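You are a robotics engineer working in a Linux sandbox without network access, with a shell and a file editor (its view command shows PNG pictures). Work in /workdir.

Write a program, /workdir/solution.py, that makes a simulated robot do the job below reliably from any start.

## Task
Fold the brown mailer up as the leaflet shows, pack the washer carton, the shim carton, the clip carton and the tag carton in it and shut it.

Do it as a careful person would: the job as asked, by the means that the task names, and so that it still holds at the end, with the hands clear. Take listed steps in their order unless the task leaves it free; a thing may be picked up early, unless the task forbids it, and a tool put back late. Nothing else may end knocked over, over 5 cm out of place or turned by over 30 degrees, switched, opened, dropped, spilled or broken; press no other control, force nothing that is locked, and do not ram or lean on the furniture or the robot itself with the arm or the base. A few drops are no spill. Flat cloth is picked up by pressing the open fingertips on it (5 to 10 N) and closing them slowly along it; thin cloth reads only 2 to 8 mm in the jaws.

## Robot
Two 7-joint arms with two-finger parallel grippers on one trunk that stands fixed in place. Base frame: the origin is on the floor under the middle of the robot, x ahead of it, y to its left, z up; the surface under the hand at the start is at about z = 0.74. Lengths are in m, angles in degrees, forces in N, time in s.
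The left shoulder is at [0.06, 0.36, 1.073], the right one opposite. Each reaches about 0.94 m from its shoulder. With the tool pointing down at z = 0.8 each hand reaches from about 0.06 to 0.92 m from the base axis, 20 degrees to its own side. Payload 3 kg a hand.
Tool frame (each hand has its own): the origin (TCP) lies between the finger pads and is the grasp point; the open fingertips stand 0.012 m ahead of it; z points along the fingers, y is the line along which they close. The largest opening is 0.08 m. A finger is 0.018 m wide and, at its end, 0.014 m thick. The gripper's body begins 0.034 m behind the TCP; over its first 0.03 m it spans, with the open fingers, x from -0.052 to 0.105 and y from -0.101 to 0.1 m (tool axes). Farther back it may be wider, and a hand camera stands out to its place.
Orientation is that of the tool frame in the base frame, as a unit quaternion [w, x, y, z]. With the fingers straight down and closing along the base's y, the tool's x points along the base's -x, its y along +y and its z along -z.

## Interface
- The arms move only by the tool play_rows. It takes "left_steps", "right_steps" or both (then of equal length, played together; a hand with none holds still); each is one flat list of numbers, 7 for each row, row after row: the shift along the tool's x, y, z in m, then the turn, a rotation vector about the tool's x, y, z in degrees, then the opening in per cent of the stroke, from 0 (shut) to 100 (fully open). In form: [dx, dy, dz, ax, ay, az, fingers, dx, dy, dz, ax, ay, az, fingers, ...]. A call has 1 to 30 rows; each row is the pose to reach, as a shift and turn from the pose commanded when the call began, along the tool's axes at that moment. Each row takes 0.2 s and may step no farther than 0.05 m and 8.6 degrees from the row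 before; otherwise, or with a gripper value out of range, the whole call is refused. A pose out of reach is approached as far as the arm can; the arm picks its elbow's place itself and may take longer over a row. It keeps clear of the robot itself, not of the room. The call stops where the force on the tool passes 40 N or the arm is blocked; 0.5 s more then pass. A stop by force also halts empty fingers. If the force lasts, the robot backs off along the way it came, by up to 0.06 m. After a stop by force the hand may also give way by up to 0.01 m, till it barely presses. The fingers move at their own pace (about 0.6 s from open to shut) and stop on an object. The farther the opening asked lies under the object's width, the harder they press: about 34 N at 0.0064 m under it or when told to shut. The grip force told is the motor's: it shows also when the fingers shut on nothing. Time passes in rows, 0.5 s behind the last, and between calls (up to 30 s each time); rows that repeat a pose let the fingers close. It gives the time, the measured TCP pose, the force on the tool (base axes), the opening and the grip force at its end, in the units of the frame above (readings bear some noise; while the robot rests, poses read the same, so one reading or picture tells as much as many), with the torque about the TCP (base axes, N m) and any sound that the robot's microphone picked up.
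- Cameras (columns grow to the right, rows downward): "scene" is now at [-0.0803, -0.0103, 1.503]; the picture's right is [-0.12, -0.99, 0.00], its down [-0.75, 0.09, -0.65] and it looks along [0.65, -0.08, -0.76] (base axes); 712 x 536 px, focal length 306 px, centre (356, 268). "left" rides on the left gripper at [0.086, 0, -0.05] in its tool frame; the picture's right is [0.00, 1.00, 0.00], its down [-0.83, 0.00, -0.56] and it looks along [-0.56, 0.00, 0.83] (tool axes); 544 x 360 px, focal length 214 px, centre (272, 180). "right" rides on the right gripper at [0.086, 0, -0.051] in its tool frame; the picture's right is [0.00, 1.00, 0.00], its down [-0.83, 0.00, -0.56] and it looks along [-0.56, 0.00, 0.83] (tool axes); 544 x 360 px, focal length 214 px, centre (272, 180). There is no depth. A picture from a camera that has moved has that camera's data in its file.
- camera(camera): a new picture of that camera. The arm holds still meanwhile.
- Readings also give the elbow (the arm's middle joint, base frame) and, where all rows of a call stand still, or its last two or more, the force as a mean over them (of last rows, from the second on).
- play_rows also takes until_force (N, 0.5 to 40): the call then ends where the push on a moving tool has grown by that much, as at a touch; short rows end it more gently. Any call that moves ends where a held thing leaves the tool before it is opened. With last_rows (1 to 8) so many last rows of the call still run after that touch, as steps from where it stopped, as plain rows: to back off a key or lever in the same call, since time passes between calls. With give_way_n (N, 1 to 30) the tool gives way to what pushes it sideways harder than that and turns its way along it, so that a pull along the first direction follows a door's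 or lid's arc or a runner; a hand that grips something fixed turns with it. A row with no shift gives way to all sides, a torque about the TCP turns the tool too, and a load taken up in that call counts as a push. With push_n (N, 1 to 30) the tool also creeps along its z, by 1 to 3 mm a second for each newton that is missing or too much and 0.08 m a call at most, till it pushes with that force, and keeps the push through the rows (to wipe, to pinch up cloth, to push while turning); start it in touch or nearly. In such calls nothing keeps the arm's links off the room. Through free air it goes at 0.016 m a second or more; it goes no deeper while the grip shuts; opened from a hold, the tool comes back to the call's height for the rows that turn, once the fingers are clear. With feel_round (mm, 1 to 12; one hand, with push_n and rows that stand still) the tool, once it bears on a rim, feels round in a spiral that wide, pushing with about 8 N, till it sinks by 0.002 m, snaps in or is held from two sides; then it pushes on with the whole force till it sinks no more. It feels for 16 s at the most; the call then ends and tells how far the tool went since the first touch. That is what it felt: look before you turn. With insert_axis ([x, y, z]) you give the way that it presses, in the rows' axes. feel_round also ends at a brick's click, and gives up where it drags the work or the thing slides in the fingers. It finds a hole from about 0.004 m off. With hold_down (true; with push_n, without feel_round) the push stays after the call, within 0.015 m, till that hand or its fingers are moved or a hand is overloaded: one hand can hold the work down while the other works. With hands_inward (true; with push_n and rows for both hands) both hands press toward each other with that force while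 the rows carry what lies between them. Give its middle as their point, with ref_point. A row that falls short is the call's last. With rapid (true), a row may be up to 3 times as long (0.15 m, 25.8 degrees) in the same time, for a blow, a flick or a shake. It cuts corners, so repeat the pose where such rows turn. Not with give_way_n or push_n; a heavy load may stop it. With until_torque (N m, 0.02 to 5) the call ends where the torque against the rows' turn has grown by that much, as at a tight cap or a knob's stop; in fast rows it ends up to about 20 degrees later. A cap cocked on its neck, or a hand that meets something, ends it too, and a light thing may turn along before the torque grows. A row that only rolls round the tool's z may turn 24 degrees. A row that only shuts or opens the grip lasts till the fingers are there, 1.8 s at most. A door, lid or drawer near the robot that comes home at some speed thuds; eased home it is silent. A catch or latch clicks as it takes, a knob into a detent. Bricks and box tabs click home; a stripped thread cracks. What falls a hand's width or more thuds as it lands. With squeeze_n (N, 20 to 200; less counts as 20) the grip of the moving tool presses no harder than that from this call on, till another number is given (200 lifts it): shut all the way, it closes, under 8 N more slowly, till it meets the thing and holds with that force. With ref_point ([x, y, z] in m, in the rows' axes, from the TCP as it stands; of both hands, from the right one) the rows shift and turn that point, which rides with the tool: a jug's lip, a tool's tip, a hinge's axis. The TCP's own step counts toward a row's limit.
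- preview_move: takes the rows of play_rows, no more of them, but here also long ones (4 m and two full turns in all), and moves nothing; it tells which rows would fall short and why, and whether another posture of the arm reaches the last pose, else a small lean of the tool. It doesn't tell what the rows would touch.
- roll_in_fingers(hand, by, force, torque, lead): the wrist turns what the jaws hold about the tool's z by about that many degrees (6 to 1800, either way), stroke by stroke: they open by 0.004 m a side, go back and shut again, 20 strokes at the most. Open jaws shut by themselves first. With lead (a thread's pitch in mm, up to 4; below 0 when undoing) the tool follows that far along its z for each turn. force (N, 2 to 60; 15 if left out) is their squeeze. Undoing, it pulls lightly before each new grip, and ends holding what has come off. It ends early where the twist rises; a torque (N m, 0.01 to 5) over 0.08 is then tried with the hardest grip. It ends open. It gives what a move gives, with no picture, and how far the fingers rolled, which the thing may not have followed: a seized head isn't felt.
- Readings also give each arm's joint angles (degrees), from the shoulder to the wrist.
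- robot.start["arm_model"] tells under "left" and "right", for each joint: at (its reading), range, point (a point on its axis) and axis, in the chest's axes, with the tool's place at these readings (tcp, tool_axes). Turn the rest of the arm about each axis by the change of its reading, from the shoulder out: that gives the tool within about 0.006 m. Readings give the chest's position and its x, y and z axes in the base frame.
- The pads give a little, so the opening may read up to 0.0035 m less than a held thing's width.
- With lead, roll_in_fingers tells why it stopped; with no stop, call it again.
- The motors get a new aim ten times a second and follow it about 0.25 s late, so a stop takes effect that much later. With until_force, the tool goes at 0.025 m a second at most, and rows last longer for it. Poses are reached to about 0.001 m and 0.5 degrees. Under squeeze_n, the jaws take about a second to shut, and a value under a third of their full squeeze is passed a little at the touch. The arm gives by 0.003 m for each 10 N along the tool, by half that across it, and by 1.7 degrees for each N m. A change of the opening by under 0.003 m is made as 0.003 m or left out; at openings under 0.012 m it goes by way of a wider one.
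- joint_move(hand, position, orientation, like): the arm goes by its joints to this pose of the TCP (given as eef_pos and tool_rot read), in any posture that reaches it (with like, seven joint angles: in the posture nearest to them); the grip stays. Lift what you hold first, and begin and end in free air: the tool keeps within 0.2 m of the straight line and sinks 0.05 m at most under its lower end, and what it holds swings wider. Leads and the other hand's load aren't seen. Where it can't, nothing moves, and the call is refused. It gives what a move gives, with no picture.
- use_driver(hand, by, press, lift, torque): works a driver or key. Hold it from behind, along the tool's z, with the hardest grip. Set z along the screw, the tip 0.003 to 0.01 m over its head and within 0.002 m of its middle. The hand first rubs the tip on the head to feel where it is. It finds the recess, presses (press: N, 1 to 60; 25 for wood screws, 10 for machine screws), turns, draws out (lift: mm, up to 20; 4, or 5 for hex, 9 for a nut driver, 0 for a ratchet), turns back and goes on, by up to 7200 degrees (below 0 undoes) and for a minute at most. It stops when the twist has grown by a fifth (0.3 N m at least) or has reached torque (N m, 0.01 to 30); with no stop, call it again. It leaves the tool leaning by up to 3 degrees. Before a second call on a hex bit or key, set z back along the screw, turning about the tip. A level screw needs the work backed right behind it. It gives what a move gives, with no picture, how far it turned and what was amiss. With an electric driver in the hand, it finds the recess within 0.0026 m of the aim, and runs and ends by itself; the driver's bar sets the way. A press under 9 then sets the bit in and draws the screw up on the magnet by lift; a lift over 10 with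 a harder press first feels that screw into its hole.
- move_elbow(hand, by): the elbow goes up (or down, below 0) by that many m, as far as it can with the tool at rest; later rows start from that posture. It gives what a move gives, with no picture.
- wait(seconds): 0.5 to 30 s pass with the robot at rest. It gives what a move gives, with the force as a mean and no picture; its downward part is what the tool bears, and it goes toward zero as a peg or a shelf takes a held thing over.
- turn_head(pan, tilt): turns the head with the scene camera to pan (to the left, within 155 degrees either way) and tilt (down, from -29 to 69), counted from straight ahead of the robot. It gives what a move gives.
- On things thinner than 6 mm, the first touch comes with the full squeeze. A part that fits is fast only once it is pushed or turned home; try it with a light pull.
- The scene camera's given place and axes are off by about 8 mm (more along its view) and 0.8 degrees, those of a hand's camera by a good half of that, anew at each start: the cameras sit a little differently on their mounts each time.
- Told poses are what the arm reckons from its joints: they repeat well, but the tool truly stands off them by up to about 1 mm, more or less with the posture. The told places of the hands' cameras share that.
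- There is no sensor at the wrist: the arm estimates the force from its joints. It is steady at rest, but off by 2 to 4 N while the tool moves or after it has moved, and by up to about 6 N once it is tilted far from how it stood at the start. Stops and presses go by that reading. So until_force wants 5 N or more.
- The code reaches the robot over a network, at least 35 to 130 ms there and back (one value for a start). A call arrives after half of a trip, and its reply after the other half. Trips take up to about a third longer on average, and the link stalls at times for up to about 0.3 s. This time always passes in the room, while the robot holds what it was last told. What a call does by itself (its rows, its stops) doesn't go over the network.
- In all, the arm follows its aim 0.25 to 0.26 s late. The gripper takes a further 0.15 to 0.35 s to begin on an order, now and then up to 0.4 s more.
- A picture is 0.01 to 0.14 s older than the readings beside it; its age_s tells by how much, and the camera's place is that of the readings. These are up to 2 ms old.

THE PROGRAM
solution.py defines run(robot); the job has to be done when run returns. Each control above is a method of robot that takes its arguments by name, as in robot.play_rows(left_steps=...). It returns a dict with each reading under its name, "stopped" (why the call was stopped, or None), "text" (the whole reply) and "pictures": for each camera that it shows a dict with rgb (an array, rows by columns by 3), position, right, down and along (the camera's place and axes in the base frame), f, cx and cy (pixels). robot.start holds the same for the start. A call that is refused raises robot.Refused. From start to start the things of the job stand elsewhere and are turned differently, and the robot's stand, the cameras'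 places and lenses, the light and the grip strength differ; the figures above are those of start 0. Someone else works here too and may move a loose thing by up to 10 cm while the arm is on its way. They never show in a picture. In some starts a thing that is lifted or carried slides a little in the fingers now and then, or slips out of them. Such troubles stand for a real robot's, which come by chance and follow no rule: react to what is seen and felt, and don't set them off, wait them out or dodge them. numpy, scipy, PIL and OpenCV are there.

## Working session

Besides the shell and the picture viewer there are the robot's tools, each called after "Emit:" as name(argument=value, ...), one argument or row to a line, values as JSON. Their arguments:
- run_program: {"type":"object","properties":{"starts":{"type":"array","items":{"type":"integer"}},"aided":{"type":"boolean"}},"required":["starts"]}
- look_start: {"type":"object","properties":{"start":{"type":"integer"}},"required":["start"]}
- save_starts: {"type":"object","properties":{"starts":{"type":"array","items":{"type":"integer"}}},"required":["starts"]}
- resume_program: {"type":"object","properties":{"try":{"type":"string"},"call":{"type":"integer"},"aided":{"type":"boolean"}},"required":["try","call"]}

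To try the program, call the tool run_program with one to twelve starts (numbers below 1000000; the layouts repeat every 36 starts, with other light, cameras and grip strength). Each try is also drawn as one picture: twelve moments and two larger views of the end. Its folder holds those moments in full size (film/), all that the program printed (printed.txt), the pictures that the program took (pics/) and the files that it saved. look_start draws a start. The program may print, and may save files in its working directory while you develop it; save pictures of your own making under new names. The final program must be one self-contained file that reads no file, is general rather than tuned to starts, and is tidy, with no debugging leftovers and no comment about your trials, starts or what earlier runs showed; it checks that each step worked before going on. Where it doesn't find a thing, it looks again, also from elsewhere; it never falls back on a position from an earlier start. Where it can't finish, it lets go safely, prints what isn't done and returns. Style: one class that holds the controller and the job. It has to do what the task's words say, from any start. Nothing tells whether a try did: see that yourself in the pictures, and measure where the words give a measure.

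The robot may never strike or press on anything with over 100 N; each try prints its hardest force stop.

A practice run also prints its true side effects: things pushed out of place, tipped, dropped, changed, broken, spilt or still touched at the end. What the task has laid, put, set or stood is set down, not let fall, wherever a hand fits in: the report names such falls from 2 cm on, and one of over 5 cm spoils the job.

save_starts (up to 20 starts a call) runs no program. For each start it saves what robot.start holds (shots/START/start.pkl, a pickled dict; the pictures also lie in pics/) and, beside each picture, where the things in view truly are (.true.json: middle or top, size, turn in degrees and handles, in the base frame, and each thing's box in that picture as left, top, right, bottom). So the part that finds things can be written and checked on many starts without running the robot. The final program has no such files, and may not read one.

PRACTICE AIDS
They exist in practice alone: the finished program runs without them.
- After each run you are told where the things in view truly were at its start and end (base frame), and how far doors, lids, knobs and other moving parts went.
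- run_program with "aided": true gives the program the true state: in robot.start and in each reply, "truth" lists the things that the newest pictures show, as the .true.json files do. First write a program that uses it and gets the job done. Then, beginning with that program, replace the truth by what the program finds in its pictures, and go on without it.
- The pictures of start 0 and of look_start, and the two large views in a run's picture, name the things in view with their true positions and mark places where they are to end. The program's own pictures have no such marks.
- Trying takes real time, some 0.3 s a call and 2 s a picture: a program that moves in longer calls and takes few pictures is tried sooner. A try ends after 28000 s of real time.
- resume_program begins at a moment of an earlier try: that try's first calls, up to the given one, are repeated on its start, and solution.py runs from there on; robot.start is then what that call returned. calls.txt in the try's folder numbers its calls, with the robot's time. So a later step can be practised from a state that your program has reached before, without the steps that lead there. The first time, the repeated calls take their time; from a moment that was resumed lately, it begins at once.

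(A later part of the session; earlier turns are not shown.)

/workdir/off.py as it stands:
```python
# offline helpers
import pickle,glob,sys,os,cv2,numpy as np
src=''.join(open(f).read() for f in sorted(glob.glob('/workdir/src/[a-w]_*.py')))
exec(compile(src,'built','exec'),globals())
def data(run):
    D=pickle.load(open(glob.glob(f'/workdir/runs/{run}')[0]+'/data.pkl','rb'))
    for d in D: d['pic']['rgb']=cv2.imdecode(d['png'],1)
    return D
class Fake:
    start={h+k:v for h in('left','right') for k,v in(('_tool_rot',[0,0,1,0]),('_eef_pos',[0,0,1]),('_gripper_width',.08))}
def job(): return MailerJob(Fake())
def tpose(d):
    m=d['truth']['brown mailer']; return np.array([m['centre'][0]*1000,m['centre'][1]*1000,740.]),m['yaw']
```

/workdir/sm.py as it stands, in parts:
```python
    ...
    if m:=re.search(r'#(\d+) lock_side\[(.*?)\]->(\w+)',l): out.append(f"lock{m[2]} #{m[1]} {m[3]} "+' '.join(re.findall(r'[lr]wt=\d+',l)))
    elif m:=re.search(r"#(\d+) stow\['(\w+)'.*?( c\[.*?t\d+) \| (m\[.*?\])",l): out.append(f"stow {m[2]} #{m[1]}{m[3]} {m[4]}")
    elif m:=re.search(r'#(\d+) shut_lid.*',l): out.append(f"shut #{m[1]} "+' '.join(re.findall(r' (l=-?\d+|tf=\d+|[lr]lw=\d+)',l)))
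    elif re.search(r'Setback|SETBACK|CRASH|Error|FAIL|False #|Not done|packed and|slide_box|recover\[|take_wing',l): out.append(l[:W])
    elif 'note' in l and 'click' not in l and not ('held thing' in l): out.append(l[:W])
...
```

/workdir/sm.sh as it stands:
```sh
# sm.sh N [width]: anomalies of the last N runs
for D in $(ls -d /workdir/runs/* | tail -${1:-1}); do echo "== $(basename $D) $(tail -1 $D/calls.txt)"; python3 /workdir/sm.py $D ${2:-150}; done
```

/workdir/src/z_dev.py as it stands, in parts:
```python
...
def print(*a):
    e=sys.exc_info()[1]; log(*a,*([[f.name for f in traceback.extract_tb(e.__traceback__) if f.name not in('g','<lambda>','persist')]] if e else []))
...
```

Emit:
run_program(
  starts=[108,109,112,113,114,116,118,119],
  aided=true,
)

```text
start 108: the program ran to its end; ended at 922 s after 479 calls; force stops 0; side effects: none; picture: runs/076_start108/film.png
truly, at the start (base frame, m): brown mailer middle [0.487, -0.099, 0.741], turned -85.0 degrees; washer carton middle [0.524, 0.22, 0.749], turned -28.0 degrees; brown mailer inside top [0.491, -0.099, 0.743], turned -85.0 degrees; shim carton middle [0.692, 0.153, 0.749], turned -98.0 degrees; clip carton middle [0.646, -0.391, 0.749], turned -133.0 degrees; tag carton middle [0.692, -0.298, 0.749], turned -19.0 degrees; brown mailer right inner wall middle [0.505, -0.298, 0.741], turned to 0.0 degrees (shut 90.0, open 0.0); brown mailer right wall top middle [0.502, -0.264, 0.741], turned to 0.0 degrees (shut 90.0, open 0.0); knurled nut middle [0.488, -0.465, 0.749], turned -90.0 degrees; heel block middle [0.648, -0.47, 0.75], turned -90.0 degrees; clamp strap middle [0.563, -0.5, 0.746], turned -90.0 degrees; brown mailer right outer wall middle [0.499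, -0.229, 0.741], turned to -0.0 degrees (shut 90.0, open 0.0); brown mailer right back ear middle [0.587, -0.212, 0.741], turned to 0.0 degrees (shut 90.0, open 0.0); tee bolt middle [0.648, -0.535, 0.776], turned -90.0 degrees; thick washer middle [0.488, -0.535, 0.744], turned -90.0 degrees; brown mailer right front ear middle [0.409, -0.228, 0.741], turned to -0.0 degrees (shut 90.0, open 0.0)
truly, at the end (base frame, m): knurled nut middle [0.488, -0.465, 0.749], turned -90.0 degrees; thick washer middle [0.488, -0.535, 0.744], turned -90.0 degrees; brown mailer right wall top middle [0.449, -0.143, 0.805], turned to 87.0 degrees (shut 90.0, open 0.0); clamp strap middle [0.563, -0.5, 0.746], turned -90.0 degrees; brown mailer right outer wall middle [0.449, -0.147, 0.773], turned to 89.6 degrees (shut 90.0, open 0.0); brown mailer right inner wall middle [0.449, -0.139, 0.774], turned to 92.3 degrees (shut 90.0, open 0.0); brown mailer right lid wing middle [0.45, -0.132, 0.78], turned to 97.9 degrees (shut 90.0, open 0.0); heel block middle [0.648, -0.47, 0.75], turned -90.0 degrees; tee bolt middle [0.648, -0.535, 0.776], turned -90.0 degrees; brown mailer left wall top middle [0.446, 0.047, 0.805], turned to 84.7 degrees (shut 90.0, open 0.0); brown mailer lid middle [0.449, -0.048, 0.803], turned to 91.5 degrees (shut 90.0, open 0.0); die holder middle [0.443, -0.71, 0.749], turned -90.0 degrees; brown mailer tuck flap middle [0.391, -0.049, 0.774], turned to 88.1 degrees (shut 90.0, open 0.0); brown mailer front wall middle [0.388, -0.049, 0.773], turned to 89.8 degrees (shut 90.0, open 0.0)
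truly, parts that move: brown mailer right inner wall turns from 90 (shut) to 0 (open) degrees: 0 at the start, 0 to 119.5 on the way, 92.3 at the end; brown mailer right wall top turns from 90 (shut) to 0 (open) degrees: 0 at the start, 0 to 98.6 on the way, 87 at the end; brown mailer right outer wall turns from 90 (shut) to 0 (open) degrees: -0 at the start, -0 to 90.4 on the way, 89.6 at the end; brown mailer right back ear turns from 90 (shut) to 0 (open) degrees: 0 at the start, -62.6 to 153.6 on the way, 89.5 at the end; brown mailer right front ear turns from 90 (shut) to 0 (open) degrees: -0 at the start, -0 to 153.1 on the way, 89.5 at the end; brown mailer left outer wall turns from 90 (shut) to 0 (open) degrees: -0 at the start, -0 to 90.4 on the way, 89.6 at the end; brown mailer front wall turns from 90 (shut) to 0 (open) degrees: 0 at the start, 0 to 124.3 on the way, 89.8 at the end; brown mailer left front ear turns from 90 (shut) to 0 (open) degrees: -0 at the start, -0 to 153 on the way, 90 at the end

start 109: the program ran to its end; ended at 864 s after 462 calls; force stops 1, the hardest at 40 N; side effects: none; picture: runs/076_start109/film.png
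truly, at the start (base frame, m): brown mailer middle [0.471, -0.068, 0.741], turned -81.0 degrees; washer carton middle [0.541, 0.258, 0.749], turned -9.0 degrees; brown mailer inside top [0.475, -0.067, 0.743], turned -81.0 degrees; shim carton middle [0.729, 0.132, 0.749], turned 34.0 degrees; clip carton middle [0.507, -0.363, 0.749], turned 49.0 degrees; tag carton middle [0.604, -0.283, 0.749], turned 141.0 degrees; brown mailer right wall top middle [0.497, -0.231, 0.741], turned to 0.0 degrees (shut 90.0, open 0.0); brown mailer right inner wall middle [0.503, -0.264, 0.741], turned to 0.0 degrees (shut 90.0, open 0.0); brown mailer right outer wall middle [0.492, -0.196, 0.741], turned to -0.0 degrees (shut 90.0, open 0.0); brown mailer right back ear middle [0.578, -0.174, 0.741], turned to 0.0 degrees (shut 90.0, open 0.0); brown mailer right front ear middle [0.402, -0.201, 0.741], turned to -0.0 degrees (shut 90.0, open 0.0); brown mailer left inner wall middle [0.44, 0.129, 0.741], turned to 0.0 degrees (shut 90.0, open 0.0); brown mailer left wall top middle [0.446, 0.095, 0.741], turned to 0.0 degrees (shut 90.0, open 0.0); brown mailer left outer wall middle [0.451, 0.061, 0.741], turned to -0.0 degrees (shut 90.0, open 0.0); brown mailer left back ear middle [0.541, 0.066, 0.741], turned to 0.0 degrees (shut 90.0, open 0.0); brown mailer right lid wing middle [0.667, -0.149, 0.741], turned to 0.0 degrees (shut 90.0, open 0.0)
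truly, at the end (base frame, m): brown mailer middle [0.441, -0.03, 0.741], turned -91.0 degrees; washer carton middle [0.463, 0.008, 0.752], turned -89.0 degrees; brown mailer inside top [0.445, -0.03, 0.743], turned -91.0 degrees; shim carton middle [0.42, 0.007, 0.752], turned 88.0 degrees; clip carton middle [0.46, -0.066, 0.752], turned 90.0 degrees; tag carton middle [0.419, -0.064, 0.752], turned 89.0 degrees; knurled nut middle [0.488, -0.465, 0.749], turned -90.0 degrees; thick washer middle [0.488, -0.535, 0.744], turned -90.0 degrees; clamp strap middle [0.563, -0.5, 0.746], turned -90.0 degrees; brown mailer right wall top middle [0.44, -0.125, 0.805], turned to 87.0 degrees (shut 90.0, open 0.0); brown mailer right outer wall middle [0.44, -0.129, 0.773], turned to 89.6 degrees (shut 90.0, open 0.0); brown mailer right lid wing middle [0.441, -0.113, 0.783], turned to 99.9 degrees (shut 90.0, open 0.0); brown mailer right inner wall middle [0.44, -0.122, 0.774], turned to 92.3 degrees (shut 90.0, open 0.0); heel block middle [0.648, -0.47, 0.75], turned -90.0 degrees; tee bolt middle [0.648, -0.535, 0.776], turned -90.0 degrees; brown mailer left wall top middle [0.442, 0.065, 0.805], turned to 84.7 degrees (shut 90.0, open 0.0)
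truly, parts that move: brown mailer right wall top turns from 90 (shut) to 0 (open) degrees: 0 at the start, 0 to 99 on the way, 87 at the end; brown mailer right inner wall turns from 90 (shut) to 0 (open) degrees: 0 at the start, 0 to 119.7 on the way, 92.3 at the end; brown mailer right outer wall turns from 90 (shut) to 0 (open) degrees: -0 at the start, -0 to 90.4 on the way, 89.6 at the end; brown mailer right back ear turns from 90 (shut) to 0 (open) degrees: 0 at the start, -66.5 to 155.2 on the way, 89.5 at the end; brown mailer right front ear turns from 90 (shut) to 0 (open) degrees: -0 at the start, -0 to 152.5 on the way, 89.5 at the end; brown mailer left inner wall turns from 90 (shut) to 0 (open) degrees: 0 at the start, 0 to 119.5 on the way, 94.6 at the end; brown mailer left wall top turns from 90 (shut) to 0 (open) degrees: 0 at the start, 0 to 99.3 on the way, 84.7 at the end; brown mailer left outer wall turns from 90 (shut) to 0 (open) degrees: -0 at the start, -0.5 to 90.4 on the way, 89.6 at the end

start 112: the program ran to its end; ended at 920 s after 475 calls; force stops 0; side effects: none; picture: runs/076_start112/film.png
truly, at the start (base frame, m): brown mailer middle [0.528, 0.123, 0.741], turned -104.0 degrees; washer carton middle [0.69, 0.322, 0.749], turned -43.0 degrees; brown mailer inside top [0.531, 0.122, 0.743], turned -104.0 degrees; shim carton middle [0.8, 0.296, 0.749], turned 166.0 degrees; clip carton middle [0.532, -0.225, 0.749], turned 148.0 degrees; tag carton middle [0.62, -0.138, 0.749], turned -158.0 degrees; brown mailer left front ear middle [0.47, 0.262, 0.741], turned to -0.0 degrees (shut 90.0, open 0.0); brown mailer left outer wall middle [0.558, 0.249, 0.741], turned to -0.0 degrees (shut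 90.0, open 0.0); brown mailer left wall top middle [0.566, 0.283, 0.741], turned to 0.0 degrees (shut 90.0, open 0.0); brown mailer left inner wall middle [0.575, 0.316, 0.741], turned to 0.0 degrees (shut 90.0, open 0.0); brown mailer front wall middle [0.44, 0.144, 0.741], turned to 0.0 degrees (shut 90.0, open 0.0); brown mailer right inner wall middle [0.481, -0.071, 0.741], turned to 0.0 degrees (shut 90.0, open 0.0); brown mailer left back ear middle [0.643, 0.219, 0.741], turned to 0.0 degrees (shut 90.0, open 0.0); brown mailer right wall top middle [0.489, -0.037, 0.741], turned to 0.0 degrees (shut 90.0, open 0.0); brown mailer right back ear middle [0.586, -0.016, 0.741], turned to 0.0 degrees (shut 90.0, open 0.0); brown mailer right outer wall middle [0.497, -0.004, 0.741], turned to -0.0 degrees (shut 90.0, open 0.0)
truly, at the end (base frame, m): thick washer middle [0.538, -0.385, 0.744], turned -90.0 degrees; knurled nut middle [0.538, -0.315, 0.749], turned -90.0 degrees; brown mailer left wall top middle [0.491, 0.176, 0.805], turned to 85.6 degrees (shut 90.0, open 0.0); die holder middle [0.493, -0.56, 0.749], turned -90.0 degrees; brown mailer left outer wall middle [0.491, 0.179, 0.773], turned to 89.6 degrees (shut 90.0, open 0.0); brown mailer left inner wall middle [0.491, 0.172, 0.774], turned to 93.7 degrees (shut 90.0, open 0.0); brown mailer left lid wing middle [0.492, 0.163, 0.78], turned to 100.4 degrees (shut 90.0, open 0.0); clamp strap middle [0.613, -0.35, 0.746], turned -90.0 degrees; brown mailer lid middle [0.493, 0.081, 0.803], turned to 91.5 degrees (shut 90.0, open 0.0); slotted bolster middle [0.639, -0.56, 0.76], turned -90.0 degrees; brown mailer front wall middle [0.432, 0.08, 0.773], turned to 90.1 degrees (shut 90.0,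 open 0.0); tee bolt middle [0.698, -0.385, 0.776], turned -90.0 degrees; heel block middle [0.698, -0.32, 0.75], turned -90.0 degrees
truly, parts that move: brown mailer left front ear turns from 90 (shut) to 0 (open) degrees: -0 at the start, -0 to 153.5 on the way, 89.5 at the end; brown mailer left outer wall turns from 90 (shut) to 0 (open) degrees: -0 at the start, -0.4 to 90.4 on the way, 89.6 at the end; brown mailer left wall top turns from 90 (shut) to 0 (open) degrees: 0 at the start, -0.1 to 99.3 on the way, 85.6 at the end; brown mailer left inner wall turns from 90 (shut) to 0 (open) degrees: 0 at the start, 0 to 119.2 on the way, 93.7 at the end; brown mailer front wall turns from 90 (shut) to 0 (open) degrees: 0 at the start, 0 to 124.8 on the way, 90.1 at the end; brown mailer right inner wall turns from 90 (shut) to 0 (open) degrees: 0 at the start, 0 to 116.7 on the way, 92.5 at the end; brown mailer left back ear turns from 90 (shut) to 0 (open) degrees: 0 at the start, -38 to 154.7 on the way, 89.5 at the end; brown mailer right wall top turns from 90 (shut) to 0 (open) degrees: 0 at the start, 0 to 98.7 on the way, 86.8 at the end

start 113: the program ran to its end; ended at 875 s after 463 calls; force stops 0; side effects: none; picture: runs/076_start113/film.png
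truly, at the start (base frame, m): brown mailer middle [0.513, 0.038, 0.741], turned -110.0 degrees; washer carton middle [0.429, 0.309, 0.749], turned -153.0 degrees; brown mailer inside top [0.517, 0.037, 0.743], turned -110.0 degrees; shim carton middle [0.552, 0.308, 0.749], turned 14.0 degrees; clip carton middle [0.512, -0.276, 0.749], turned 121.0 degrees; tag carton middle [0.604, -0.276, 0.749], turned 23.0 degrees; brown mailer left inner wall middle [0.581, 0.225, 0.741], turned to 0.0 degrees (shut 90.0, open 0.0); brown mailer left wall top middle [0.569, 0.193, 0.741], turned to 0.0 degrees (shut 90.0, open 0.0); brown mailer left outer wall middle [0.557, 0.16, 0.741], turned to -0.0 degrees (shut 90.0, open 0.0); brown mailer right back ear middle [0.555, -0.106, 0.741], turned to 0.0 degrees (shut 90.0, open 0.0); brown mailer left front ear middle [0.47, 0.182, 0.741], turned to -0.0 degrees (shut 90.0, open 0.0); brown mailer right inner wall middle [0.445, -0.149, 0.741], turned to 0.0 degrees (shut 90.0, open 0.0); brown mailer right wall top middle [0.456, -0.117, 0.741], turned to 0.0 degrees (shut 90.0, open 0.0); brown mailer right lid wing middle [0.644, -0.127, 0.741], turned to 0.0 degrees (shut 90.0, open 0.0); brown mailer right outer wall middle [0.468, -0.084, 0.741], turned to -0.0 degrees (shut 90.0, open 0.0); brown mailer left back ear middle [0.638, 0.121, 0.741], turned to 0.0 degrees (shut 90.0, open 0.0)
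truly, at the end (base frame, m): knurled nut middle [0.488, -0.415, 0.749], turned -90.0 degrees; thick washer middle [0.488, -0.485, 0.744], turned -90.0 degrees; clamp strap middle [0.563, -0.45, 0.746], turned -90.0 degrees; brown mailer right wall top middle [0.462, -0.098, 0.805], turned to 87.5 degrees (shut 90.0, open 0.0); brown mailer left wall top middle [0.46, 0.092, 0.805], turned to 86.8 degrees (shut 90.0, open 0.0); tee bolt middle [0.648, -0.485, 0.776], turned -90.0 degrees; die holder middle [0.443, -0.66, 0.749], turned -90.0 degrees; heel block middle [0.648, -0.42, 0.75], turned -90.0 degrees; brown mailer right outer wall middle [0.462, -0.102, 0.773], turned to 89.6 degrees (shut 90.0, open 0.0); brown mailer left outer wall middle [0.46, 0.096, 0.773], turned to 89.6 degrees (shut 90.0, open 0.0); brown mailer right inner wall middle [0.462, -0.094, 0.774], turned to 91.8 degrees (shut 90.0, open 0.0); brown mailer right lid wing middle [0.463, -0.086, 0.78], turned to 99.4 degrees (shut 90.0, open 0.0); brown mailer left lid wing middle [0.462, 0.08, 0.78], turned to 99.7 degrees (shut 90.0, open 0.0); slotted bolster middle [0.589, -0.66, 0.76], turned -90.0 degrees
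truly, parts that move: brown mailer left inner wall turns from 90 (shut) to 0 (open) degrees: 0 at the start, 0 to 115 on the way, 92.5 at the end; brown mailer left wall top turns from 90 (shut) to 0 (open) degrees: 0 at the start, 0 to 99.3 on the way, 86.8 at the end; brown mailer left outer wall turns from 90 (shut) to 0 (open) degrees: -0 at the start, -0.6 to 90.4 on the way, 89.6 at the end; brown mailer right back ear turns from 90 (shut) to 0 (open) degrees: 0 at the start, -65.9 to 156.2 on the way, 89.5 at the end; brown mailer left front ear turns from 90 (shut) to 0 (open) degrees: -0 at the start, -0 to 152 on the way, 89.5 at the end; brown mailer right inner wall turns from 90 (shut) to 0 (open) degrees: 0 at the start, 0 to 112.3 on the way, 91.8 at the end; brown mailer right wall top turns from 90 (shut) to 0 (open) degrees: 0 at the start, 0 to 99.2 on the way, 87.5 at the end; brown mailer right lid wing turns from 90 (shut) to 0 (open) degrees: 0 at the start, -12 to 169 on the way, 99.4 at the end

start 114: the program ran to its end; ended at 947 s after 506 calls; force stops 1, the hardest at 40 N; side effects: none; picture: runs/076_start114/film.png
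truly, at the start (base frame, m): brown mailer middle [0.538, 0.083, 0.741], turned -93.0 degrees; washer carton middle [0.574, 0.417, 0.749], turned 176.0 degrees; brown mailer inside top [0.542, 0.082, 0.743], turned -93.0 degrees; shim carton middle [0.66, 0.395, 0.749], turned 130.0 degrees; clip carton middle [0.629, -0.251, 0.749], turned 120.0 degrees; tag carton middle [0.704, -0.128, 0.749], turned -16.0 degrees; brown mailer left inner wall middle [0.55, 0.281, 0.741], turned to 0.0 degrees (shut 90.0, open 0.0); brown mailer left wall top middle [0.548, 0.247, 0.741], turned to 0.0 degrees (shut 90.0, open 0.0); brown mailer left outer wall middle [0.545, 0.212, 0.741], turned to -0.0 degrees (shut 90.0, open 0.0); brown mailer left front ear middle [0.456, 0.209, 0.741], turned to -0.0 degrees (shut 90.0, open 0.0); brown mailer left back ear middle [0.634, 0.198, 0.741], turned to 0.0 degrees (shut 90.0, open 0.0); heel block middle [0.698, -0.32, 0.75], turned -90.0 degrees; tee bolt middle [0.698, -0.385, 0.776], turned -90.0 degrees; clamp strap middle [0.613, -0.35, 0.746], turned -90.0 degrees; knurled nut middle [0.538, -0.315, 0.749], turned -90.0 degrees; brown mailer right inner wall middle [0.525, -0.116, 0.741], turned to 0.0 degrees (shut 90.0, open 0.0)
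truly, at the end (base frame, m): thick washer middle [0.538, -0.385, 0.744], turned -90.0 degrees; knurled nut middle [0.538, -0.315, 0.749], turned -90.0 degrees; brown mailer left wall top middle [0.494, 0.178, 0.805], turned to 85.2 degrees (shut 90.0, open 0.0); die holder middle [0.493, -0.56, 0.749], turned -90.0 degrees; brown mailer left outer wall middle [0.494, 0.181, 0.773], turned to 89.6 degrees (shut 90.0, open 0.0); brown mailer left inner wall middle [0.494, 0.174, 0.774], turned to 94.1 degrees (shut 90.0, open 0.0); brown mailer left lid wing middle [0.496, 0.166, 0.78], turned to 100.2 degrees (shut 90.0, open 0.0); clamp strap middle [0.613, -0.35, 0.746], turned -90.0 degrees; brown mailer lid middle [0.498, 0.083, 0.803], turned to 91.4 degrees (shut 90.0, open 0.0); brown mailer front wall middle [0.437, 0.081, 0.773], turned to 89.9 degrees (shut 90.0, open 0.0); slotted bolster middle [0.639, -0.56, 0.76], turned -90.0 degrees; tee bolt middle [0.698, -0.385, 0.776], turned -90.0 degrees; heel block middle [0.698, -0.32, 0.75], turned -90.0 degrees
truly, parts that move: brown mailer left inner wall turns from 90 (shut) to 0 (open) degrees: 0 at the start, 0 to 119.1 on the way, 94.1 at the end; brown mailer left wall top turns from 90 (shut) to 0 (open) degrees: 0 at the start, 0 to 99.2 on the way, 85.2 at the end; brown mailer left outer wall turns from 90 (shut) to 0 (open) degrees: -0 at the start, -0.6 to 90.4 on the way, 89.6 at the end; brown mailer left front ear turns from 90 (shut) to 0 (open) degrees: -0 at the start, -0 to 156.2 on the way, 89.5 at the end; brown mailer left back ear turns from 90 (shut) to 0 (open) degrees: 0 at the start, -40.4 to 154.7 on the way, 89.5 at the end; brown mailer right inner wall turns from 90 (shut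) to 0 (open) degrees: 0 at the start, 0 to 119.2 on the way, 95.1 at the end; brown mailer right back ear turns from 90 (shut) to 0 (open) degrees: 0 at the start, -70.2 to 152.8 on the way, 89.5 at the end; brown mailer right lid wing turns from 90 (shut) to 0 (open) degrees: 0 at the start, -7.5 to 168.4 on the way, 99.7 at the end

start 116: the program ran to its end; ended at 818 s after 428 calls; force stops 0; side effects: none; picture: runs/076_start116/film.png
truly, at the start (base frame, m): brown mailer middle [0.537, 0.053, 0.741], turned -68.0 degrees; washer carton middle [0.687, 0.337, 0.749], turned -144.0 degrees; brown mailer inside top [0.54, 0.054, 0.743], turned -68.0 degrees; shim carton middle [0.503, 0.364, 0.749], turned 20.0 degrees; clip carton middle [0.443, -0.171, 0.749], turned -85.0 degrees; tag carton middle [0.53, -0.23, 0.749], turned -154.0 degrees; brown mailer right front ear middle [0.499, -0.093, 0.741], turned to -0.0 degrees (shut 90.0, open 0.0); brown mailer right wall top middle [0.598, -0.1, 0.741], turned to 0.0 degrees (shut 90.0, open 0.0); brown mailer right outer wall middle [0.585, -0.068, 0.741], turned to -0.0 degrees (shut 90.0, open 0.0); brown mailer right inner wall middle [0.61, -0.132, 0.741], turned to 0.0 degrees (shut 90.0, open 0.0); brown mailer right back ear middle [0.664, -0.027, 0.741], turned to 0.0 degrees (shut 90.0, open 0.0); brown mailer front wall middle [0.453, 0.019, 0.741], turned to 0.0 degrees (shut 90.0, open 0.0); brown mailer left inner wall middle [0.463, 0.238, 0.741], turned to 0.0 degrees (shut 90.0, open 0.0); brown mailer left wall top middle [0.475, 0.206, 0.741], turned to 0.0 degrees (shut 90.0, open 0.0); knurled nut middle [0.538, -0.315, 0.749], turned -90.0 degrees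; brown mailer left back ear middle [0.574, 0.198, 0.741], turned to 0.0 degrees (shut 90.0, open 0.0)
truly, at the end (base frame, m): thick washer middle [0.538, -0.385, 0.744], turned -90.0 degrees; knurled nut middle [0.538, -0.315, 0.749], turned -90.0 degrees; brown mailer left wall top middle [0.511, 0.177, 0.805], turned to 83.6 degrees (shut 90.0, open 0.0); die holder middle [0.493, -0.56, 0.749], turned -90.0 degrees; brown mailer left outer wall middle [0.511, 0.18, 0.773], turned to 89.6 degrees (shut 90.0, open 0.0); brown mailer left inner wall middle [0.511, 0.173, 0.774], turned to 95.7 degrees (shut 90.0, open 0.0); brown mailer left lid wing middle [0.512, 0.164, 0.78], turned to 99.8 degrees (shut 90.0, open 0.0); clamp strap middle [0.613, -0.35, 0.746], turned -90.0 degrees; brown mailer lid middle [0.513, 0.081, 0.803], turned to 91.5 degrees (shut 90.0, open 0.0); slotted bolster middle [0.639, -0.56, 0.76], turned -90.0 degrees; brown mailer front wall middle [0.452, 0.081, 0.773], turned to 89.9 degrees (shut 90.0, open 0.0); tee bolt middle [0.698, -0.385, 0.776], turned -90.0 degrees; heel block middle [0.698, -0.32, 0.75], turned -90.0 degrees
truly, parts that move: brown mailer right front ear turns from 90 (shut) to 0 (open) degrees: -0 at the start, -0 to 154.9 on the way, 89.5 at the end; brown mailer right wall top turns from 90 (shut) to 0 (open) degrees: 0 at the start, -0.1 to 99 on the way, 86.5 at the end; brown mailer right outer wall turns from 90 (shut) to 0 (open) degrees: -0 at the start, -0 to 90.4 on the way, 89.6 at the end; brown mailer right inner wall turns from 90 (shut) to 0 (open) degrees: 0 at the start, -0.1 to 114.6 on the way, 92.8 at the end; brown mailer right back ear turns from 90 (shut) to 0 (open) degrees: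 0 at the start, -66.5 to 152.2 on the way, 89.5 at the end; brown mailer front wall turns from 90 (shut) to 0 (open) degrees: 0 at the start, 0 to 124.9 on the way, 89.9 at the end; brown mailer left inner wall turns from 90 (shut) to 0 (open) degrees: 0 at the start, 0 to 117.6 on the way, 95.7 at the end; brown mailer left wall top turns from 90 (shut) to 0 (open) degrees: 0 at the start, 0 to 99.3 on the way, 83.6 at the end

start 118: the program ran to its end; ended at 869 s after 451 calls; force stops 0; side effects: none; picture: runs/076_start118/film.png
truly, at the start (base frame, m): brown mailer middle [0.598, 0.019, 0.741], turned -128.0 degrees; washer carton middle [0.669, 0.296, 0.749], turned -133.0 degrees; brown mailer inside top [0.601, 0.016, 0.743], turned -128.0 degrees; shim carton middle [0.548, 0.311, 0.749], turned 143.0 degrees; clip carton middle [0.732, -0.279, 0.749], turned -149.0 degrees; tag carton middle [0.586, -0.326, 0.749], turned 90.0 degrees; brown mailer left front ear middle [0.603, 0.169, 0.741], turned to -0.0 degrees (shut 90.0, open 0.0); brown mailer right lid wing middle [0.671, -0.179, 0.741], turned to 0.0 degrees (shut 90.0, open 0.0); brown mailer left inner wall middle [0.721, 0.175, 0.741], turned to 0.0 degrees (shut 90.0, open 0.0); brown mailer left wall top middle [0.7, 0.148, 0.741], turned to 0.0 degrees (shut 90.0, open 0.0); brown mailer right back ear middle [0.593, -0.132, 0.741], turned to 0.0 degrees (shut 90.0, open 0.0); brown mailer left outer wall middle [0.678, 0.121, 0.741], turned to -0.0 degrees (shut 90.0, open 0.0); brown mailer lid middle [0.739, -0.092, 0.741], turned to -0.0 degrees (shut 90.0, open 0.0); brown mailer tuck flap middle [0.806, -0.145, 0.741], turned to -0.0 degrees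 (shut 90.0, open 0.0); brown mailer back wall middle [0.669, -0.037, 0.741], turned to -0.0 degrees (shut 90.0, open 0.0); brown mailer right outer wall middle [0.518, -0.084, 0.741], turned to -0.0 degrees (shut 90.0, open 0.0)
truly, at the end (base frame, m): knurled nut middle [0.588, -0.415, 0.749], turned -90.0 degrees; thick washer middle [0.588, -0.485, 0.744], turned -90.0 degrees; clamp strap middle [0.663, -0.45, 0.746], turned -90.0 degrees; brown mailer left wall top middle [0.556, 0.097, 0.805], turned to 86.5 degrees (shut 90.0, open 0.0); die holder middle [0.543, -0.66, 0.749], turned -90.0 degrees; brown mailer right wall top middle [0.562, -0.093, 0.805], turned to 88.3 degrees (shut 90.0, open 0.0); brown mailer left outer wall middle [0.556, 0.1, 0.773], turned to 89.6 degrees (shut 90.0, open 0.0); brown mailer left inner wall middle [0.557, 0.093, 0.774], turned to 92.8 degrees (shut 90.0, open 0.0); brown mailer right outer wall middle [0.562, -0.097, 0.773], turned to 89.6 degrees (shut 90.0, open 0.0)
truly, parts that move: brown mailer left front ear turns from 90 (shut) to 0 (open) degrees: -0 at the start, -0 to 151.6 on the way, 89.5 at the end; brown mailer right lid wing turns from 90 (shut) to 0 (open) degrees: 0 at the start, -6.8 to 168.4 on the way, 99.6 at the end; brown mailer left inner wall turns from 90 (shut) to 0 (open) degrees: 0 at the start, 0 to 114.7 on the way, 92.8 at the end; brown mailer left wall top turns from 90 (shut) to 0 (open) degrees: 0 at the start, 0 to 99.2 on the way, 86.5 at the end; brown mailer right back ear turns from 90 (shut) to 0 (open) degrees: 0 at the start, -65.3 to 151.6 on the way, 89.5 at the end; brown mailer left outer wall turns from 90 (shut) to 0 (open) degrees: -0 at the start, -0.8 to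 90.4 on the way, 89.6 at the end; brown mailer lid turns from 90 (shut) to 0 (open) degrees: -0 at the start, -73.4 to 91.5 on the way, 91.5 at the end; brown mailer tuck flap turns from 90 (shut) to 0 (open) degrees: -0 at the start, -0 to 112.9 on the way, 88.1 at the end

start 119: the program ran to its end; ended at 867 s after 435 calls; force stops 0; side effects: none; picture: runs/076_start119/film.png
truly, at the start (base frame, m): brown mailer middle [0.465, 0.003, 0.741], turned -100.0 degrees; washer carton middle [0.451, 0.306, 0.749], turned -93.0 degrees; brown mailer inside top [0.469, 0.002, 0.743], turned -100.0 degrees; shim carton middle [0.578, 0.299, 0.749], turned 24.0 degrees; clip carton middle [0.627, -0.3, 0.749], turned -167.0 degrees; tag carton middle [0.417, -0.308, 0.749], turned -77.0 degrees; brown mailer left inner wall middle [0.5, 0.199, 0.741], turned to 0.0 degrees (shut 90.0, open 0.0); brown mailer left wall top middle [0.494, 0.165, 0.741], turned to 0.0 degrees (shut 90.0, open 0.0); brown mailer left outer wall middle [0.488, 0.131, 0.741], turned to -0.0 degrees (shut 90.0, open 0.0); brown mailer left back ear middle [0.574, 0.107, 0.741], turned to 0.0 degrees (shut 90.0, open 0.0); brown mailer right inner wall middle [0.431, -0.193, 0.741], turned to 0.0 degrees (shut 90.0, open 0.0); brown mailer right back ear middle [0.532, -0.132, 0.741], turned to 0.0 degrees (shut 90.0, open 0.0); brown mailer right wall top middle [0.437, -0.16, 0.741], turned to 0.0 degrees (shut 90.0, open 0.0); brown mailer left front ear middle [0.398, 0.137, 0.741], turned to -0.0 degrees (shut 90.0, open 0.0); brown mailer right outer wall middle [0.443, -0.125, 0.741], turned to -0.0 degrees (shut 90.0, open 0.0); brown mailer right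 lid wing middle [0.624, -0.137, 0.741], turned to 0.0 degrees (shut 90.0, open 0.0)
truly, at the end (base frame, m): knurled nut middle [0.488, -0.415, 0.749], turned -90.0 degrees; thick washer middle [0.488, -0.485, 0.744], turned -90.0 degrees; clamp strap middle [0.563, -0.45, 0.746], turned -90.0 degrees; brown mailer right wall top middle [0.449, -0.097, 0.805], turned to 88.9 degrees (shut 90.0, open 0.0); brown mailer left wall top middle [0.449, 0.093, 0.805], turned to 86.5 degrees (shut 90.0, open 0.0); tee bolt middle [0.648, -0.485, 0.776], turned -90.0 degrees; heel block middle [0.648, -0.42, 0.75], turned -90.0 degrees; die holder middle [0.443, -0.66, 0.749], turned -90.0 degrees; brown mailer right outer wall middle [0.449, -0.101, 0.773], turned to 89.6 degrees (shut 90.0, open 0.0); brown mailer left outer wall middle [0.449, 0.097, 0.773], turned to 89.6 degrees (shut 90.0, open 0.0); brown mailer right inner wall middle [0.449, -0.093, 0.774], turned to 90.5 degrees (shut 90.0, open 0.0); brown mailer right lid wing middle [0.45, -0.085, 0.78], turned to 99.5 degrees (shut 90.0, open 0.0); brown mailer left inner wall middle [0.449, 0.089, 0.774], turned to 92.8 degrees (shut 90.0, open 0.0); brown mailer left lid wing middle [0.451, 0.081, 0.78], turned to 100.1 degrees (shut 90.0, open 0.0); slotted bolster middle [0.589, -0.66, 0.76], turned -90.0 degrees
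truly, parts that move: brown mailer left inner wall turns from 90 (shut) to 0 (open) degrees: 0 at the start, 0 to 119.5 on the way, 92.8 at the end; brown mailer left wall top turns from 90 (shut) to 0 (open) degrees: 0 at the start, 0 to 99.3 on the way, 86.5 at the end; brown mailer left outer wall turns from 90 (shut) to 0 (open) degrees: -0 at the start, -0 to 90.4 on the way, 89.6 at the end; brown mailer left back ear turns from 90 (shut) to 0 (open) degrees: 0 at the start, -36.9 to 152.9 on the way, 89.5 at the end; brown mailer right inner wall turns from 90 (shut) to 0 (open) degrees: 0 at the start, 0 to 119.1 on the way, 90.5 at the end; brown mailer right back ear turns from 90 (shut) to 0 (open) degrees: 0 at the start, -64.9 to 154.2 on the way, 89.5 at the end; brown mailer right wall top turns from 90 (shut) to 0 (open) degrees: 0 at the start, 0 to 99 on the way, 88.9 at the end; brown mailer left front ear turns from 90 (shut) to 0 (open) degrees: -0 at the start, -0 to 156.3 on the way, 89.5 at the end
```

```bash
cd /workdir; sed -i 's/|slide_box|recover/|recover/; s/out.append(f"stow {m\[2\]} #{m\[1\]}{m\[3\]} {m\[4\]}")/out.append(f"{m[2][0]}#{m[1]}{m[3]}".replace(" ","").replace("t0",""))/' sm.py; sh sm.sh 8 150
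```

```text
== 076_start108 479 921.9 s joint_move
   note #47 carry: {'stopped in row 4 (left hand)': "changed by as much as was asked; the commanded pose now lies on the row's line, as far along as t | Setback: stopped in row 5 (left hand): the held thing left the tool ['bring_blank', 'clear_away', 'park', 'carry', 'move', 'move'] | 89 #55 recover[]->None | m[-6, -4, 2] -2 t0  | spot washer 0.49 traced [-3.6 -8.6] 1 | lock1 #201 True rwt=89 | lock-1 #255 True lwt=88 rwt=89 | w#284c[-36,21,12]1 | s#316c[-35,-22,12]1 | c#334c[35,22,12]-1 | t#367c[36,-23,12]0 | shut #459  | shut #466 llw=100 l=92 rlw=98 tf=88 | read lid 86/92 | read lid 90/92 | The mailer is packed and shut.
  least agree 51
== 076_start109 454 862.6 s camera
lock1 #171 True rwt=89 | lock-1 #225 True lwt=88 rwt=89 | w#254c[-35,20,12]2 | s#287c[-34,-22,12]0 | c#305c[36,17,12]-0 | t#338c[35,-23,12]-1 | shut #430  | Setback: stopped in row 4 (left hand): passed its limit at 40 N ['closing', 'shut_lid', 'move', 'move'] | Setback: joint_move was refused: it found no way there; nothing moved ['recover', 'size_up', 'inspect', 'swing', 'call', 'call'] | Setback: joint_move was refused: it found no way there; nothing moved ['recover', 'size_up', 'inspect', 'swing', 'call', 'call'] | Setback: joint_move was refused: it found no way there; nothing moved ['recover', 'size_up', 'inspect', 'swing', 'call', 'call'] | Setback: joint_move was refused: it found no way there; nothing moved ['recover', 'size_up', 'inspect', 'swing', 'call', 'call'] | Setback: joint_move was refused: it found no way there; nothing moved ['recover', 'size_up', 'inspect', 'swing', 'call', 'call'] | Setback: joint_move was refused: it found no way there; nothing moved ['recover', 'size_up', 'inspect', 'swing', 'call', 'call'] | Setback: joint_move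 was refused: it found no way there; nothing moved ['recover', 'size_up', 'inspect', 'swing', 'call', 'call'] | Setback: joint_move was refused: it found no way there; nothing moved ['recover', 'size_up', 'inspect', 'swing', 'call', 'call'] | STAGE 14 False #462 | Not done: shutting the lid
  least agree 52
== 076_start112 475 919.8 s joint_move
lock1 #187 True rwt=89 | lock-1 #249 True lwt=89 rwt=89 | w#278c[-34,22,12]1 | s#311c[-35,-21,12]0 | c#330c[33,19,12]-0 | t#363c[34,-25,12]-0 | shut #455  | shut #462 llw=100 l=92 rlw=100 tf=88 | read lid 86/92 | read lid 90/92 | The mailer is packed and shut.
  least agree 56
== 076_start113 463 875.2 s joint_move
Setback: the flat mailer did not follow the fingers ['bring_blank', 'slide_blank'] | 70 #43 recover[]->None | m[4, -3, 2] 1 t0  |    note #111 carry: {'stopped in row 5 (right hand)': "changed by as much as was asked; the commanded pose now lies on the row's line, as far along as | lock1 #219 True rwt=88 | lock-1 #269 True lwt=89 rwt=88 | w#297c[-37,21,12]1 | s#315c[-36,-24,12]1 | c#333c[35,21,12]0 | t#351c[37,-23,12]-0 | shut #444  | shut #450 llw=100 l=92 rlw=99 tf=88 | read lid 86/92 | read lid 90/92 | The mailer is packed and shut.
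  least agree 51
== 076_start114 506 947.0 s joint_move
   note #55 pick_up: {'stopped in row 5 (left hand)': "changed by as much as was asked; the commanded pose now lies on the row's line, as far along as |    note #56 release: {'stopped in row 6 (left hand)': 'passed its limit at 40 N'} | Setback: stopped in row 6 (left hand): passed its limit at 40 N ['bring_blank', 'clear_away', 'park', 'pick_up', 'release', 'jaws', 'move', 'move'] | 96 #62 recover[]->None | m[2, -1, 2] 2 t0  | lock1 #219 True rwt=86 | lock-1 #281 True lwt=88 rwt=86 | w#310c[-37,22,12]1 | s#343c[-38,-24,12]-0 | c#362c[36,22,12]-0 | t#395c[35,-23,12]-0 | shut #487  | shut #493 llw=100 l=92 rlw=100 tf=88 | read lid 86/91 | read lid 90/91 | The mailer is packed and shut.
  least agree 50
== 076_start116 428 817.7 s joint_move
lock1 #183 True rwt=88 | lock-1 #233 True lwt=86 rwt=88 | w#262c[-37,21,12]0 | s#279c[-35,-25,12]0 | c#298c[35,20,12]0 | t#316c[35,-23,12]0 | shut #409  | shut #415 llw=100 l=92 rlw=100 tf=88 | read lid 86/92 | read lid 90/92 | The mailer is packed and shut.
  least agree 51
== 076_start118 451 869.4 s joint_move
lock1 #185 True rwt=90 | lock-1 #239 True lwt=89 rwt=89 | w#268c[-36,19,12]1 | s#285c[-34,-23,12]0 | c#296c[350,248,9]-89 | spot clip 0.20 traced [-57.3  -0.3] -3 | c#301c[350,248,9]-89 | c#320c[36,18,12]-0 | t#337c[36,-23,12]-0 | shut #430  | shut #437 llw=99 l=92 rlw=100 tf=88 | read lid 86/92 | read lid 90/92 | The mailer is packed and shut.
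  least agree 49
== 076_start119 435 867.3 s joint_move
   note #81 carry: {'stopped in row 5 (right hand)': "changed by as much as was asked; the commanded pose now lies on the row's line, as far along as  | lock1 #188 True rwt=90 | lock-1 #242 True lwt=89 rwt=90 | w#270c[-35,20,12]0 | s#288c[-36,-21,12]1 | c#307c[35,22,12]0 | t#324c[35,-23,12]0 | read wing+ 108/100 | read wing+ 108/100 | shut #415  | shut #422 llw=100 l=92 tf=88 | read lid 86/92 | read lid 90/92 | The mailer is packed and shut.
  least agree 35
```

```bash
cd /workdir && echo 109; sed -n '/STAGE 13/,$p' runs/076_start109/log.txt | head -16 | cut -c1-210; sed -n '430,452p' runs/076_start109/calls.txt | tr '\n' ';'; echo; echo 114; grep -n -B4 -A8 "note #55" runs/076_start114/log.txt | cut -c1-170; echo 113; head -14 runs/076_start113/log.txt | cut -c1-170; echo 108; grep -B3 -A9 "note #47" runs/076_start108/log.txt | cut -c1-150
```

```text
109
STAGE 13 True #404
   locate 0.4 bare/agree 0/453 err[-0.4, 2.0] -0.2
   read lid=-20/-22
797 #416 clamp[-1]->None | m[0, -2, 1] 0 t0 bw=90 fw=90 lfe=90 liw=95 llw=101 low=90 lwt=85 l=-22 rlw=100 tf=64
813 #422 stand_lid[1]->None | m[0, -1, 1] 0 t0 bw=91 fw=90 lfe=90 liw=95 llw=101 low=90 lwt=85 l=5 rlw=100 tf=64
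   read lid=8/5
   note #430 shut_lid: {'stopped in row 4 (left hand)': 'the force on the tool passed its limit at 40 N (the readings are from after the stop)'}
Setback: stopped in row 4 (left hand): the force on the tool passed its limit at 40 N (the readings are from after the stop); the commanded pose is now the measured one ['closing', 'shut_lid', 'move', 'move']
   match 0.63
Setback: joint_move was refused: it found no way there; nothing moved ['recover', 'size_up', 'inspect', 'swing', 'call', 'call']
   match 0.64
Setback: joint_move was refused: it found no way there; nothing moved ['recover', 'size_up', 'inspect', 'swing', 'call', 'call']
   match 0.64
Setback: joint_move was refused: it found no way there; nothing moved ['recover', 'size_up', 'inspect', 'swing', 'call', 'call']
   match 0.64
Setback: joint_move was refused: it found no way there; nothing moved ['recover', 'size_up', 'inspect', 'swing', 'call', 'call']
430 830.0 s play_rows;431 832.0 s play_rows;432 834.0 s play_rows;433 836.2 s play_rows;434 838.2 s play_rows;435 839.4 s play_rows;436 842.8 s joint_move;437 843.9 s play_rows;438 845.7 s joint_move;439 846.8 s turn_head;440 846.9 s camera;441 848.9 s turn_head;442 849.0 s camera;443 851.3 s turn_head;444 851.4 s camera;445 853.5 s turn_head;446 853.5 s camera;447 855.5 s turn_head;448 855.6 s camera;449 857.7 s turn_head;450 857.8 s camera;451 860.1 s turn_head;452 860.2 s camera;
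114
5-56 #35 slide_blank[]->None | m[-2, -1, 2] 0 t0 
6-   spot tag 1.00 traced [ 1.9 -1. ] 0
7-75 #48 park['tag']->None c[235, 215, 9] -90 t0 | m[-2, -1, 2] 0 t0 
8-   spot shim 1.00 traced [ 0.2 -1.2] -1
9:   note #55 pick_up: {'stopped in row 5 (left hand)': "the force on the tool changed by as much as was asked; the commanded pose now lies on the row's line, as far alon
10-   note #56 release: {'stopped in row 6 (left hand)': 'the force on the tool passed its limit at 40 N (the readings are from after the stop)'}
11-Setback: stopped in row 6 (left hand): the force on the tool passed its limit at 40 N (the readings are from after the stop); the commanded pose is now the measured on
12-   match 0.79
13-96 #62 recover[]->None | m[2, -1, 2] 2 t0 
14-   match 0.79
15-129 #81 survey[]->None | m[-1, 0, 2] 1 t0 
16-   locate 1.4 bare/agree 0/89 err[1.3, 0.3] -0.3
17-   locate 2.3 bare/agree 0/237 err[1.2, 1.4] 0.1
113
   match 0.91
31 #21 survey[]->None | m[0, 0, 1] -0 t0 
   locate 1.9 bare/agree 0/119 err[-0.1, 1.7] 0.1
   locate 9.0 bare/agree 0/190 err[1.2, 2.1] 0.0
Setback: the flat mailer did not follow the fingers ['bring_blank', 'slide_blank']
   match 0.78
70 #43 recover[]->None | m[4, -3, 2] 1 t0 
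   match 0.78
99 #62 survey[]->None | m[0, 0, 2] 0 t0 
   locate 1.7 bare/agree 0/92 err[0.2, 1.4] 0.0
   locate 5.3 bare/agree 0/152 err[1.0, 1.3] 0.4
121 #76 slide_blank[]->None | m[-1, -1, 2] -0 t0 
   spot tag 1.00 traced [0.6 0.7] 0
140 #89 park['tag']->None c[273, 218, 9] -89 t0 | m[-1, -1, 2] -0 t0 
108
59 #35 slide_blank[]->None | m[0, -2, 2] 0 t0 
   spot washer 1.00 traced [ 1.4 -2.2] 0
   note #45 carry: {'stopped in row 5 (left hand)': 'the held thing left the tool'}
   note #47 carry: {'stopped in row 4 (left hand)': "the force on the tool changed by as much as was asked; the commanded pose now lies on the row's l
Setback: stopped in row 5 (left hand): the held thing left the tool; the commanded pose is now the measured one ['bring_blank', 'clear_away', 'park', 
   match 0.77
89 #55 recover[]->None | m[-6, -4, 2] -2 t0 
   match 0.76
122 #74 survey[]->None | m[-1, 0, 2] -0 t0 
   locate 1.5 bare/agree 4/99 err[0.6, 1.0] -0.3
   locate 0.8 bare/agree 0/235 err[-0.5, 1.1] -0.1
143 #88 slide_blank[]->None | m[1, -1, 2] 0 t0 
   spot washer 0.49 traced [-3.6 -8.6] 1
```

```bash
cd /workdir && cat > t22.py <<'EOF'
from off import *
for r,ns in(('076_start114',(48,62)),('076_start108',(35,56)),('076_start109',(420,442))):
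    for i,d in enumerate(data(r)):
        if ns[0]<d['n']<=ns[1]:
            print(r,i,d['n'],d['tag'][:20],[(n[0],[round(x*1000) for x in d['truth'][n+' carton']['centre']],d['truth'][n+' carton']['yaw'],d['truth'][n+' carton']['tilt']) for n in('washer','shim')],np.round(d['origin']),round(d['yaw']),d['truth']['brown mailer']['centre'],d['truth']['brown mailer']['yaw'],d['tfold'].get('lid'),d['tfold'].get('tuck'))
EOF
python3 t22.py; python3 - <<'EOF'
from off import *
from numpy import array,float32
A=eval(open('runs/076_start109/states.txt').read()); print(sorted(A)[-4:]); st=A[max(A)]; print(st['origin'],st['yaw'],st['goal'])
EOF
```

```text
076_start114 12 53 pick_up<park<g<clear [('w', [574, 417, 749], 176.0, 0), ('s', [660, 395, 749], 130.0, 0)] [496.  84. 740.] -90 [0.495, 0.086, 0.742] -90.0 0.0 0.0
076_start114 13 62 find_mailer<recover< [('w', [574, 417, 749], 176.0, 0), ('s', [653, 340, 749], 127.0, 0)] [496.  84. 740.] -90 [0.495, 0.086, 0.742] -90.0 0.0 0.0
076_start108 11 41 pick_up<park<g<clear [('w', [524, 220, 749], -28.0, 0), ('s', [692, 153, 749], -98.0, 0)] [442. -50. 740.] -90 [0.44, -0.05, 0.742] -90.0 0.0 0.0
076_start108 12 55 find_mailer<recover< [('w', [525, 221, 749], -26.0, 0), ('s', [692, 153, 749], -98.0, 0)] [442. -50. 740.] -90 [0.44, -0.05, 0.742] -90.0 0.0 0.0
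076_start109 68 424 inspect<closing<pers [('w', [461, 8, 752], -89.0, 0), ('s', [418, 7, 752], 88.0, 0)] [440. -30. 740.] -91 [0.439, -0.03, 0.741] -91.0 5.2 64.3
076_start109 69 440 find_mailer<recover< [('w', [463, 8, 752], -89.0, 0), ('s', [420, 7, 752], 88.0, 0)] [440. -30. 740.] -91 [0.441, -0.03, 0.741] -91.0 88.9 90.5
[404, 416, 422, 462]
[428. -28. 740.] 92.0 {-1: Pose(p=array([ 379.9,  399.5, 1049.8]), R=array([[-9.99982e-01, -5.99994e-03, -5.99994e-06],
       [-5.99994e-03,  9.99980e-01,  1.99998e-03],
       [-5.99994e-06,  1.99998e-03, -9.99998e-01]]), gap=67.7), 1: Pose(p=array([ 379. , -401.2, 1050.6]), R=array([[-9.99992000e-01,  3.99992000e-03,  1.59996800e-05],
       [ 3.99992000e-03,  9.99960001e-01,  7.99984000e-03],
       [ 1.59996800e-05,  7.99984000e-03, -9.99968001e-01]]), gap=47.0)}
```

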